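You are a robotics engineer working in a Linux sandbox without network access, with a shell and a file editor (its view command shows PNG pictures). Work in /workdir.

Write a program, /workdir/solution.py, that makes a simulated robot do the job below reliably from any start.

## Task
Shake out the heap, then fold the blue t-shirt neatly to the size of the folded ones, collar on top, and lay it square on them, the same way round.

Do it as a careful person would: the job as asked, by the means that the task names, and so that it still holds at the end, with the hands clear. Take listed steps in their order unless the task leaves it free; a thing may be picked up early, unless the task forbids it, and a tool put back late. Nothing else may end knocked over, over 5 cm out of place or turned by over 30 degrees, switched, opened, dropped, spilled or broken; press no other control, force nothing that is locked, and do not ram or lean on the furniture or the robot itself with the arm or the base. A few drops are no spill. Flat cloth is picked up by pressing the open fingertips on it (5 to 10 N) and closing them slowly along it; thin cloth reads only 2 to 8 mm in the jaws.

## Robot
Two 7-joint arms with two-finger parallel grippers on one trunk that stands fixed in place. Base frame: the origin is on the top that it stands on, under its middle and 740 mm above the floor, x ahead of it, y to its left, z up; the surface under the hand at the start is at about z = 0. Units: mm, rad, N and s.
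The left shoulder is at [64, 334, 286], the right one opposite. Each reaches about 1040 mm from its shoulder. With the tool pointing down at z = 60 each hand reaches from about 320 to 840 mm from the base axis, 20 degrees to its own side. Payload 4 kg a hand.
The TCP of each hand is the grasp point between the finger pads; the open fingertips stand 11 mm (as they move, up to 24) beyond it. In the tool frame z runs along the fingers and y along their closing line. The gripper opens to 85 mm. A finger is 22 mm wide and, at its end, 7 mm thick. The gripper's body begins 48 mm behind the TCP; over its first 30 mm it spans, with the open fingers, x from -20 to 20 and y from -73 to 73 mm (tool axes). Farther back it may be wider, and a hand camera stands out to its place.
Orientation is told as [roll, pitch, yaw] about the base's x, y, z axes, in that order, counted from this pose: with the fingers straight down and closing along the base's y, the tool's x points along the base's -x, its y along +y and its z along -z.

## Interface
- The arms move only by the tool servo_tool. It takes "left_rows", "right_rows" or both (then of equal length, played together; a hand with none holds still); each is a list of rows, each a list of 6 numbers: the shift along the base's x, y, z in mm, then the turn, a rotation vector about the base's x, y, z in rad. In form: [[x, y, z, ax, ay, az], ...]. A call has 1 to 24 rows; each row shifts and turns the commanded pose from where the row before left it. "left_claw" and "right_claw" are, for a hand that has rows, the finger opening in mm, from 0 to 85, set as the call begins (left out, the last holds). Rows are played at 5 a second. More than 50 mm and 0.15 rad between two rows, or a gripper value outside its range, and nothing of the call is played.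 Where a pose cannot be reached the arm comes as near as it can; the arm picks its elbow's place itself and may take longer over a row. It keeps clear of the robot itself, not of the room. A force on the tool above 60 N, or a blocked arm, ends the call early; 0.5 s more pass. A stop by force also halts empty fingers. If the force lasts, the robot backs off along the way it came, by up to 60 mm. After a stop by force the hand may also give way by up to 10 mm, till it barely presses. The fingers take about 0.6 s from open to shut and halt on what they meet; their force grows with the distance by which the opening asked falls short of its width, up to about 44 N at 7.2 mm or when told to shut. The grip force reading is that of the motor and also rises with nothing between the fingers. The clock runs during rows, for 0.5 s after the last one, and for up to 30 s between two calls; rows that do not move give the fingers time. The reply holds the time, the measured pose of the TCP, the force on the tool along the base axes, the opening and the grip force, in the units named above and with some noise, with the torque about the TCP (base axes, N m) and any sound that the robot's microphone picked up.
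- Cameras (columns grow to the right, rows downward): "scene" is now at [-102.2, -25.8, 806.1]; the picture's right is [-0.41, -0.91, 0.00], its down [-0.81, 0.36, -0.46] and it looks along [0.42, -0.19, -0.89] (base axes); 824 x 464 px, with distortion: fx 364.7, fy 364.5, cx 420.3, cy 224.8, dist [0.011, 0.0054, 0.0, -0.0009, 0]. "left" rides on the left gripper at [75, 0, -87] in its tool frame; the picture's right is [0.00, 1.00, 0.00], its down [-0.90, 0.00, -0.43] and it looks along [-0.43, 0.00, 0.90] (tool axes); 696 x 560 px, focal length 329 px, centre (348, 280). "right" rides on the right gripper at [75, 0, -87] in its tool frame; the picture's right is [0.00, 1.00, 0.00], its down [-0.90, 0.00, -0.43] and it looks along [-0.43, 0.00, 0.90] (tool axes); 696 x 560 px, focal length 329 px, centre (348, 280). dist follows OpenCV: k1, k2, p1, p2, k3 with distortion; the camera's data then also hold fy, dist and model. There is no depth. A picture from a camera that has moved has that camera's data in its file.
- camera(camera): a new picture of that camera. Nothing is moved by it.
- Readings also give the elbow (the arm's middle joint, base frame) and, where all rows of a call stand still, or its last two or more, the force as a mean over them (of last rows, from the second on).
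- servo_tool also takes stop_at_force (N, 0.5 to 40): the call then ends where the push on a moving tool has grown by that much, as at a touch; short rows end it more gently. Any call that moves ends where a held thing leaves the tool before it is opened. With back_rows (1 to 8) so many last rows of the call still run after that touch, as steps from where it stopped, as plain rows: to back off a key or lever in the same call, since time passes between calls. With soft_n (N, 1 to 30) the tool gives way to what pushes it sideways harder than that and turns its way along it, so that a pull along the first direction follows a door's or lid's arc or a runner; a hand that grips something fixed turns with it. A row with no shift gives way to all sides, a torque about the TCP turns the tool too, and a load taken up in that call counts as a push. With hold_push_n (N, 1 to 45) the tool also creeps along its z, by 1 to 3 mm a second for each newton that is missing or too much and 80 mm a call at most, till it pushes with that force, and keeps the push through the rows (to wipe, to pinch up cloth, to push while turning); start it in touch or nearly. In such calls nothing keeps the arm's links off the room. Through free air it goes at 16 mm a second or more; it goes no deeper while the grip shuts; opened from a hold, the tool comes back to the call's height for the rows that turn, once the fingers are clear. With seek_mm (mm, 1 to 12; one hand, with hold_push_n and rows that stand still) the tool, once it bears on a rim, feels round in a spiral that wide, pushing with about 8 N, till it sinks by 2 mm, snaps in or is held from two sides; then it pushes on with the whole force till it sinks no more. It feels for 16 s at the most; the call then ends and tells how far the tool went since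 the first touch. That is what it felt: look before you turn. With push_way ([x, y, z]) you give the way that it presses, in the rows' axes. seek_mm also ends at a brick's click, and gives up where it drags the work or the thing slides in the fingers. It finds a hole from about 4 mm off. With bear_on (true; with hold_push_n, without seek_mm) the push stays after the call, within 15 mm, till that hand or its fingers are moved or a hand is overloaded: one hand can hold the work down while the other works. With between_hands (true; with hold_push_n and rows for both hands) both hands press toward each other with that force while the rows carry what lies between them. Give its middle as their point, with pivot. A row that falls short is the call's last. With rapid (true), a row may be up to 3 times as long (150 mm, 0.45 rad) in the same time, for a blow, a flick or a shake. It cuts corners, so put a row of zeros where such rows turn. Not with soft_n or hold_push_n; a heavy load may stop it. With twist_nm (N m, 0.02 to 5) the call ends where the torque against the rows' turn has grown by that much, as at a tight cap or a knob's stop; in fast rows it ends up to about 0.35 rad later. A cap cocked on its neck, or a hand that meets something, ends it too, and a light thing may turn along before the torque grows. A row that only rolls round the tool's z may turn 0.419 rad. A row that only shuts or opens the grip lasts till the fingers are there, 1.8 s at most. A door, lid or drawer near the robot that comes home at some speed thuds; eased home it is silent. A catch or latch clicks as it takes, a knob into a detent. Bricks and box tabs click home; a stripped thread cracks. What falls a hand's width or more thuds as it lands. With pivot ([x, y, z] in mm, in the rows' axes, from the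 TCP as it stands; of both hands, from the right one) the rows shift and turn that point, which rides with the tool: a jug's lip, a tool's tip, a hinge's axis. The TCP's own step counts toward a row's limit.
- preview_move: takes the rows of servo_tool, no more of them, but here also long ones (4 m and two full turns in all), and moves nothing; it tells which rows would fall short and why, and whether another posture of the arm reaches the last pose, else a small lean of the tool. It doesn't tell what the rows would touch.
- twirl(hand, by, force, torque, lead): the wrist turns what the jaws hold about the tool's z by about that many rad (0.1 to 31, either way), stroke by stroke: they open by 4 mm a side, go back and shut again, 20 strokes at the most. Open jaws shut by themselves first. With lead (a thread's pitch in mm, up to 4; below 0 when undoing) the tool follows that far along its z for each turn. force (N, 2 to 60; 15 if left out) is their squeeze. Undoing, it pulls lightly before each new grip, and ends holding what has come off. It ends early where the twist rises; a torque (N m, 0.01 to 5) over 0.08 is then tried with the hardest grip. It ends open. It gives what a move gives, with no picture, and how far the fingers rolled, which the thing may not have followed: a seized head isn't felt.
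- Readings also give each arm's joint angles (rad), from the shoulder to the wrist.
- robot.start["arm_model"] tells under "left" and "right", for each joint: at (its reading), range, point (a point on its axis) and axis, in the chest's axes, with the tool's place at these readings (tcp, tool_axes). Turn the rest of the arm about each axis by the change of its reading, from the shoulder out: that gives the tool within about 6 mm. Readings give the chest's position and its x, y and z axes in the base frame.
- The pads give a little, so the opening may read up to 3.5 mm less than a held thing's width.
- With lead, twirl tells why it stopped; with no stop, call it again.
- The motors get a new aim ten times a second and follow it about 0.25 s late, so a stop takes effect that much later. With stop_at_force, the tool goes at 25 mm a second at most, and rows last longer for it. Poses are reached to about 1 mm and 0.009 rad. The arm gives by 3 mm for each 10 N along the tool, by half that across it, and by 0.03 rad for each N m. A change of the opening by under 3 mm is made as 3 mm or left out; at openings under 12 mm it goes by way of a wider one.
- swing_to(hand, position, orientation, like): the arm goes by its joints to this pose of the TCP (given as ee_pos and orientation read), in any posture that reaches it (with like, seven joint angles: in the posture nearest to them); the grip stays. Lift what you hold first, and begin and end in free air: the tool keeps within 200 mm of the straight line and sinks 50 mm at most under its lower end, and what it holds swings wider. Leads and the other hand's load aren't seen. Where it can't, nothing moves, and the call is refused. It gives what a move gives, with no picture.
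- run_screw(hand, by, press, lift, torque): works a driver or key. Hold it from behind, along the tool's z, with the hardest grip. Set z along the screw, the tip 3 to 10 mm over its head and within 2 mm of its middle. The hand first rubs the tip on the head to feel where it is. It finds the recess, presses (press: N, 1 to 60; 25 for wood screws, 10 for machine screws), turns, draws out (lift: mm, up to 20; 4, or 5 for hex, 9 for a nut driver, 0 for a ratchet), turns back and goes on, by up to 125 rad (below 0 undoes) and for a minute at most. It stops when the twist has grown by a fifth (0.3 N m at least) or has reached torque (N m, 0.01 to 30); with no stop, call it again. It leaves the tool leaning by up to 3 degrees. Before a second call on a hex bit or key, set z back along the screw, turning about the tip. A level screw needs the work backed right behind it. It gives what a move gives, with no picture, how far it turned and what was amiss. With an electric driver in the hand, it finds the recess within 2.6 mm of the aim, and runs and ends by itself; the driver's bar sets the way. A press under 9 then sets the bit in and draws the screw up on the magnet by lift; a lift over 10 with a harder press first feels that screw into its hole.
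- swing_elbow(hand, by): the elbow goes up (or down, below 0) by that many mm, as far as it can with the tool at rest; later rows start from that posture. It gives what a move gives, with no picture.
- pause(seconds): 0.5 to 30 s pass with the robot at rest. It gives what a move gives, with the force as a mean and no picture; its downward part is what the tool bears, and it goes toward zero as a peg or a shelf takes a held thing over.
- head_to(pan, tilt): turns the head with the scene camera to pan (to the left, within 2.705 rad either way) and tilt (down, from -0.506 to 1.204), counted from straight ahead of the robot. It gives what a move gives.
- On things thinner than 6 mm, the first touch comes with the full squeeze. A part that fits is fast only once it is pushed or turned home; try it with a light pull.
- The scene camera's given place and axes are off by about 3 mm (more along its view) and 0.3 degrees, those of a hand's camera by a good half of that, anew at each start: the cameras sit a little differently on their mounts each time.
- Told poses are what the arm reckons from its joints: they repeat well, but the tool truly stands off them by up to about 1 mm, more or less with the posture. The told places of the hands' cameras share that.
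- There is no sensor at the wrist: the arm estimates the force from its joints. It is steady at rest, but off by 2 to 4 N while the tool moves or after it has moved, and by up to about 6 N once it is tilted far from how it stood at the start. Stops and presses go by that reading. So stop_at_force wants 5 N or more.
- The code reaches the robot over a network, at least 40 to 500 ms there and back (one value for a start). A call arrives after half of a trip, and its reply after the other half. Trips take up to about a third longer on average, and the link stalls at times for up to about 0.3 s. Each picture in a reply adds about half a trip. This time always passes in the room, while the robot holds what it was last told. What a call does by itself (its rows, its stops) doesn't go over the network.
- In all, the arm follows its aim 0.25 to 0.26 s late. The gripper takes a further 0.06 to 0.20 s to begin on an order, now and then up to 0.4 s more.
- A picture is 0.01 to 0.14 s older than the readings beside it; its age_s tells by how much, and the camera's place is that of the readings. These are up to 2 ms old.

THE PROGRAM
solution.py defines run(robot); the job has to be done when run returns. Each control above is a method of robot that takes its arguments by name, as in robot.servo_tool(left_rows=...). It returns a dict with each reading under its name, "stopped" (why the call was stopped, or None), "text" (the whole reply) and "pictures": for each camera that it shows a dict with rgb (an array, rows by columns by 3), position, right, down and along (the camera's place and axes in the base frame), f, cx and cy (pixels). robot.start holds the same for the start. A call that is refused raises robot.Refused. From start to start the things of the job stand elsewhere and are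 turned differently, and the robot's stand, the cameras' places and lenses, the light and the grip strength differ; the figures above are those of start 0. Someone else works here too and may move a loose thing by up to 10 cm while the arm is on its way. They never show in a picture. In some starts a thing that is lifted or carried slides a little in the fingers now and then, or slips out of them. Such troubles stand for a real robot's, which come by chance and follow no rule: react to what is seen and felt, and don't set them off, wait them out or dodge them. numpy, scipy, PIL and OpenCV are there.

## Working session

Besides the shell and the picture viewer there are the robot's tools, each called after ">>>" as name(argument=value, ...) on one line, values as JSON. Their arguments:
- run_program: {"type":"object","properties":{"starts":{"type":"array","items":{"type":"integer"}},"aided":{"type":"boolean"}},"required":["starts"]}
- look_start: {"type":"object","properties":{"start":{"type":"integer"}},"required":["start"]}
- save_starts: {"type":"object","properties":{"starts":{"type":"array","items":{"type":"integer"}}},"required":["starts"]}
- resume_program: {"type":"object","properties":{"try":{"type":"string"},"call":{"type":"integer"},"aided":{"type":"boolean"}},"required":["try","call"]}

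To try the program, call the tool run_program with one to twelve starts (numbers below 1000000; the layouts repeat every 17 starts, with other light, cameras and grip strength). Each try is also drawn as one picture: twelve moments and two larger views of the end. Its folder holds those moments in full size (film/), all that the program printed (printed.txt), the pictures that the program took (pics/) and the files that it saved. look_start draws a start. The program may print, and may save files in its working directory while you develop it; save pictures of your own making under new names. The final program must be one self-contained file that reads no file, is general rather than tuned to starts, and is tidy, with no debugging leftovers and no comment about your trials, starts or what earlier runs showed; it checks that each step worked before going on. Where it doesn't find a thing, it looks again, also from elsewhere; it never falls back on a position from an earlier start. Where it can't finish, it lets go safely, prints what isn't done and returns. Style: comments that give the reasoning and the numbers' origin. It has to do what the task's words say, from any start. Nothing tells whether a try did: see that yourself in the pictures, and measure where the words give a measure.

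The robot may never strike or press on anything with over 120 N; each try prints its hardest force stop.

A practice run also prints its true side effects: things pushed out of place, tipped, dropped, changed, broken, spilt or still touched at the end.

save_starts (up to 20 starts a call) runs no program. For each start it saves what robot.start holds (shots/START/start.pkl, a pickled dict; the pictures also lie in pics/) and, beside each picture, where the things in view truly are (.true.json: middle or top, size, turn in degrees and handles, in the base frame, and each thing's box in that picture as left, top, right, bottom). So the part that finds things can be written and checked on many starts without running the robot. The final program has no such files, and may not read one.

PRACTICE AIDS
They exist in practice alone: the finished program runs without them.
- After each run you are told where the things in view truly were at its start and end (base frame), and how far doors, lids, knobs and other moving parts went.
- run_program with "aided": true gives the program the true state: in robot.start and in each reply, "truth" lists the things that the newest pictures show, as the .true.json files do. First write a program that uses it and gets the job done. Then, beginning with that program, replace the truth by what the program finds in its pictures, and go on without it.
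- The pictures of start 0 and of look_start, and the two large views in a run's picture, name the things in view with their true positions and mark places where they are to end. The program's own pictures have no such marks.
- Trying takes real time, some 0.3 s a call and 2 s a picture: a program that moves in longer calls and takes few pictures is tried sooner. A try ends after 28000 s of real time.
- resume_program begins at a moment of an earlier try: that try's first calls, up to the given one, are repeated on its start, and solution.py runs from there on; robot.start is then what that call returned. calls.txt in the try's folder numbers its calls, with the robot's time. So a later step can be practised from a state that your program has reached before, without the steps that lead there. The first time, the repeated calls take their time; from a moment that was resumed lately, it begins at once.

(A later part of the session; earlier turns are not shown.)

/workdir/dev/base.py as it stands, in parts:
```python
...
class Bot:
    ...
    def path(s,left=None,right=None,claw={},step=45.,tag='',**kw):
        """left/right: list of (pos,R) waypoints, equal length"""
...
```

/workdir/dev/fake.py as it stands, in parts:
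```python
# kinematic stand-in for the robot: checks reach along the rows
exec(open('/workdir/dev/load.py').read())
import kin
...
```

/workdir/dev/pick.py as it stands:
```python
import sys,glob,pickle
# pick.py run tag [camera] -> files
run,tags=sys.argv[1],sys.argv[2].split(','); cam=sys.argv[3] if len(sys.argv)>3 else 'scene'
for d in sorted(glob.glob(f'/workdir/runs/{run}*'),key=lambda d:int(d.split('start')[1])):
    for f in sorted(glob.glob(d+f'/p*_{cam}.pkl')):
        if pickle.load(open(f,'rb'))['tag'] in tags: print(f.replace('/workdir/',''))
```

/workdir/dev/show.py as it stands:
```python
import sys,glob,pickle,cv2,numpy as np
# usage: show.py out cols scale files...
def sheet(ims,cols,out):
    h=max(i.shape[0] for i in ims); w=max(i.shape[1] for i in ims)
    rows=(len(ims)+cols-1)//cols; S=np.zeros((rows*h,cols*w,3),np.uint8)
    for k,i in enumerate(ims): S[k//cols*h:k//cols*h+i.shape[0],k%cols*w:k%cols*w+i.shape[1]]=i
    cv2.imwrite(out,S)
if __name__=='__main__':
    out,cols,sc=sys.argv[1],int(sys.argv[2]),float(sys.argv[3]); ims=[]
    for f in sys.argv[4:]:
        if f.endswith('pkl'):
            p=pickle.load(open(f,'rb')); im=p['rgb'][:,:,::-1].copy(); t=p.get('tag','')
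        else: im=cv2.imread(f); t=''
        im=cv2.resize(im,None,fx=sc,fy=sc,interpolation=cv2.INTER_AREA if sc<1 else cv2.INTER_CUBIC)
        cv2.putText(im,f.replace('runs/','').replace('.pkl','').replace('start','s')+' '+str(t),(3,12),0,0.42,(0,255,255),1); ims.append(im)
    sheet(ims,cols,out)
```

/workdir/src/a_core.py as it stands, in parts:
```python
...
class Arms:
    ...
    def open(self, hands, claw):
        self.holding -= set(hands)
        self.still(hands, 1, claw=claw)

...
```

View /tmp/a.png

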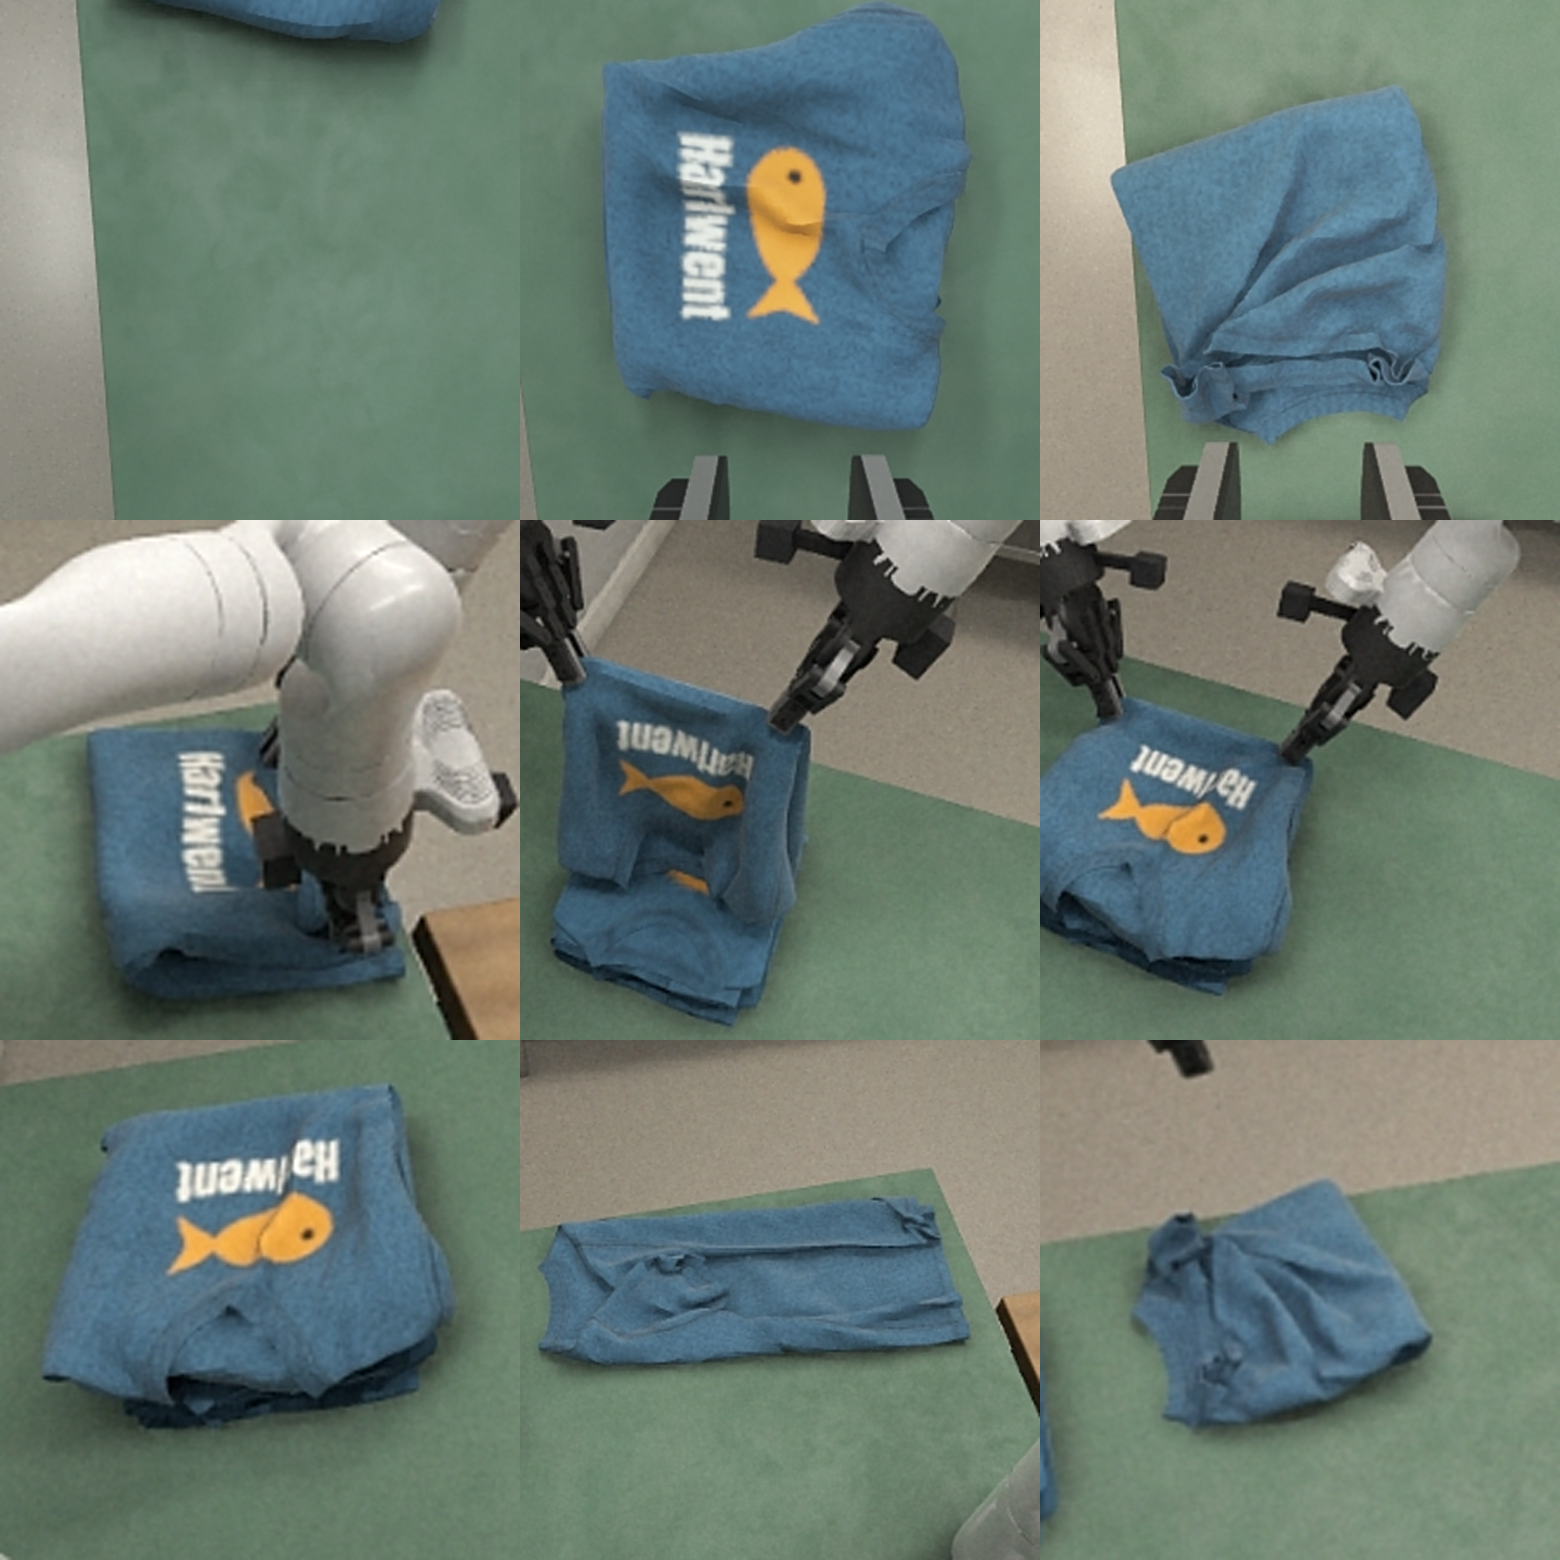

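```bash
cd /workdir; cat > dev/crop.py <<'E'
import pickle,cv2,numpy as np,sys
sys.path.insert(0,'/workdir/dev')
from show import sheet
# crop.py out cols scale x0,y0,x1,y1 files
out,cols,sc=sys.argv[1],int(sys.argv[2]),float(sys.argv[3]); b=list(map(int,sys.argv[4].split(','))); ims=[]
for f in sys.argv[5:]:
    im=pickle.load(open(f,'rb'))['rgb'][b[1]:b[3],b[0]:b[2],::-1]
    im=np.clip(im*(125/max(np.median(im),40)),0,255).astype(np.uint8)
    im=cv2.resize(im,None,fx=sc,fy=sc,interpolation=cv2.INTER_CUBIC)
    cv2.putText(im,f.replace('runs/','').replace('.pkl','').replace('start','s'),(3,12),0,0.42,(0,255,255),1); ims.append(im)
sheet(ims,cols,out)
E
python3 dev/crop.py /tmp/a.png 2 2.8 310,90,610,290 runs/022_start5/p115* runs/022_start13/p102* runs/022_start13/p178* runs/022_start12/p137* runs/022_start9/p126* runs/022_start0/p118*; grep -B12 -A2 "^#115" runs/022_start5/log.txt | cut -c1-170; F=$(python3 dev/pick.py 022 hold_side | grep -E "start(5|13|12|9|0|1)/"| head -12); python3 dev/crop.py /tmp/b.png 4 1.2 220,80,600,400 $F
```

```text
#111 camera t None real 2131 {'camera': 'scene'} 0 
      truth [[396.0, -366.0, 541.0], [386.0, -362.0, 252.0], [423.0, -31.0, 104.0], [357.0, 10.0, 540.0]] [367.0, 68.0, 361.0] 0.14 573.0
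printed 0
== lay_open @111 []
no state Can't pickle <class '<run_path>.Axes'>: import of module '<run_path>' failed
#112 servo_tool t 216.5 real 2188 {} 24 
      l [476.9, -8.1, 158.8] F [0.3, -0.9, -1.5] op 3.0 43.7 [-2.0, -0.7, -2.1, 1.8, -1.2, 1.1, 2.0]
      r [436.2, -386.5, 142.6] F [1.2, -0.5, 0.8] op 1.9 43.7 [-0.8, 0.5, -0.6, 2.0, 0.1, 0.7, 1.8]
#113 servo_tool t 218.8 real 2209 {} 4 
      l [601.9, -8.1, 38.8] F [1.2, -0.6, -2.9] op 3.0 43.5 [-2.3, -1.1, -2.2, 1.5, -1.4, 1.0, 2.1]
      r [561.7, -385.3, 38.0] F [0.8, 0.0, 1.5] op 1.9 43.1 [-0.5, 0.8, -0.4, 1.8, 0.2, 0.5, 1.6]
#114 head_to t 220.1 real 2219 {'pan': -0.2, 'tilt': 1.05} 0 
#115 camera t None real 2221 {'camera': 'scene'} 0 
      truth [[559.0, -400.0, 55.0], [309.0, -415.0, 5.0], [215.0, -52.0, 1.0], [565.0, -12.0, 6.0]] [442.0, 63.0, 2.0] 0.82 68.0
laid [443.2  80.5] 4.044264025677361 room -35.328441216406304 collar 0.963855421686747 near [ 3.  4.  3.  1. -0.  0. -1. -2.  6.  4.  2.  0.  1. -1. -3.]
```

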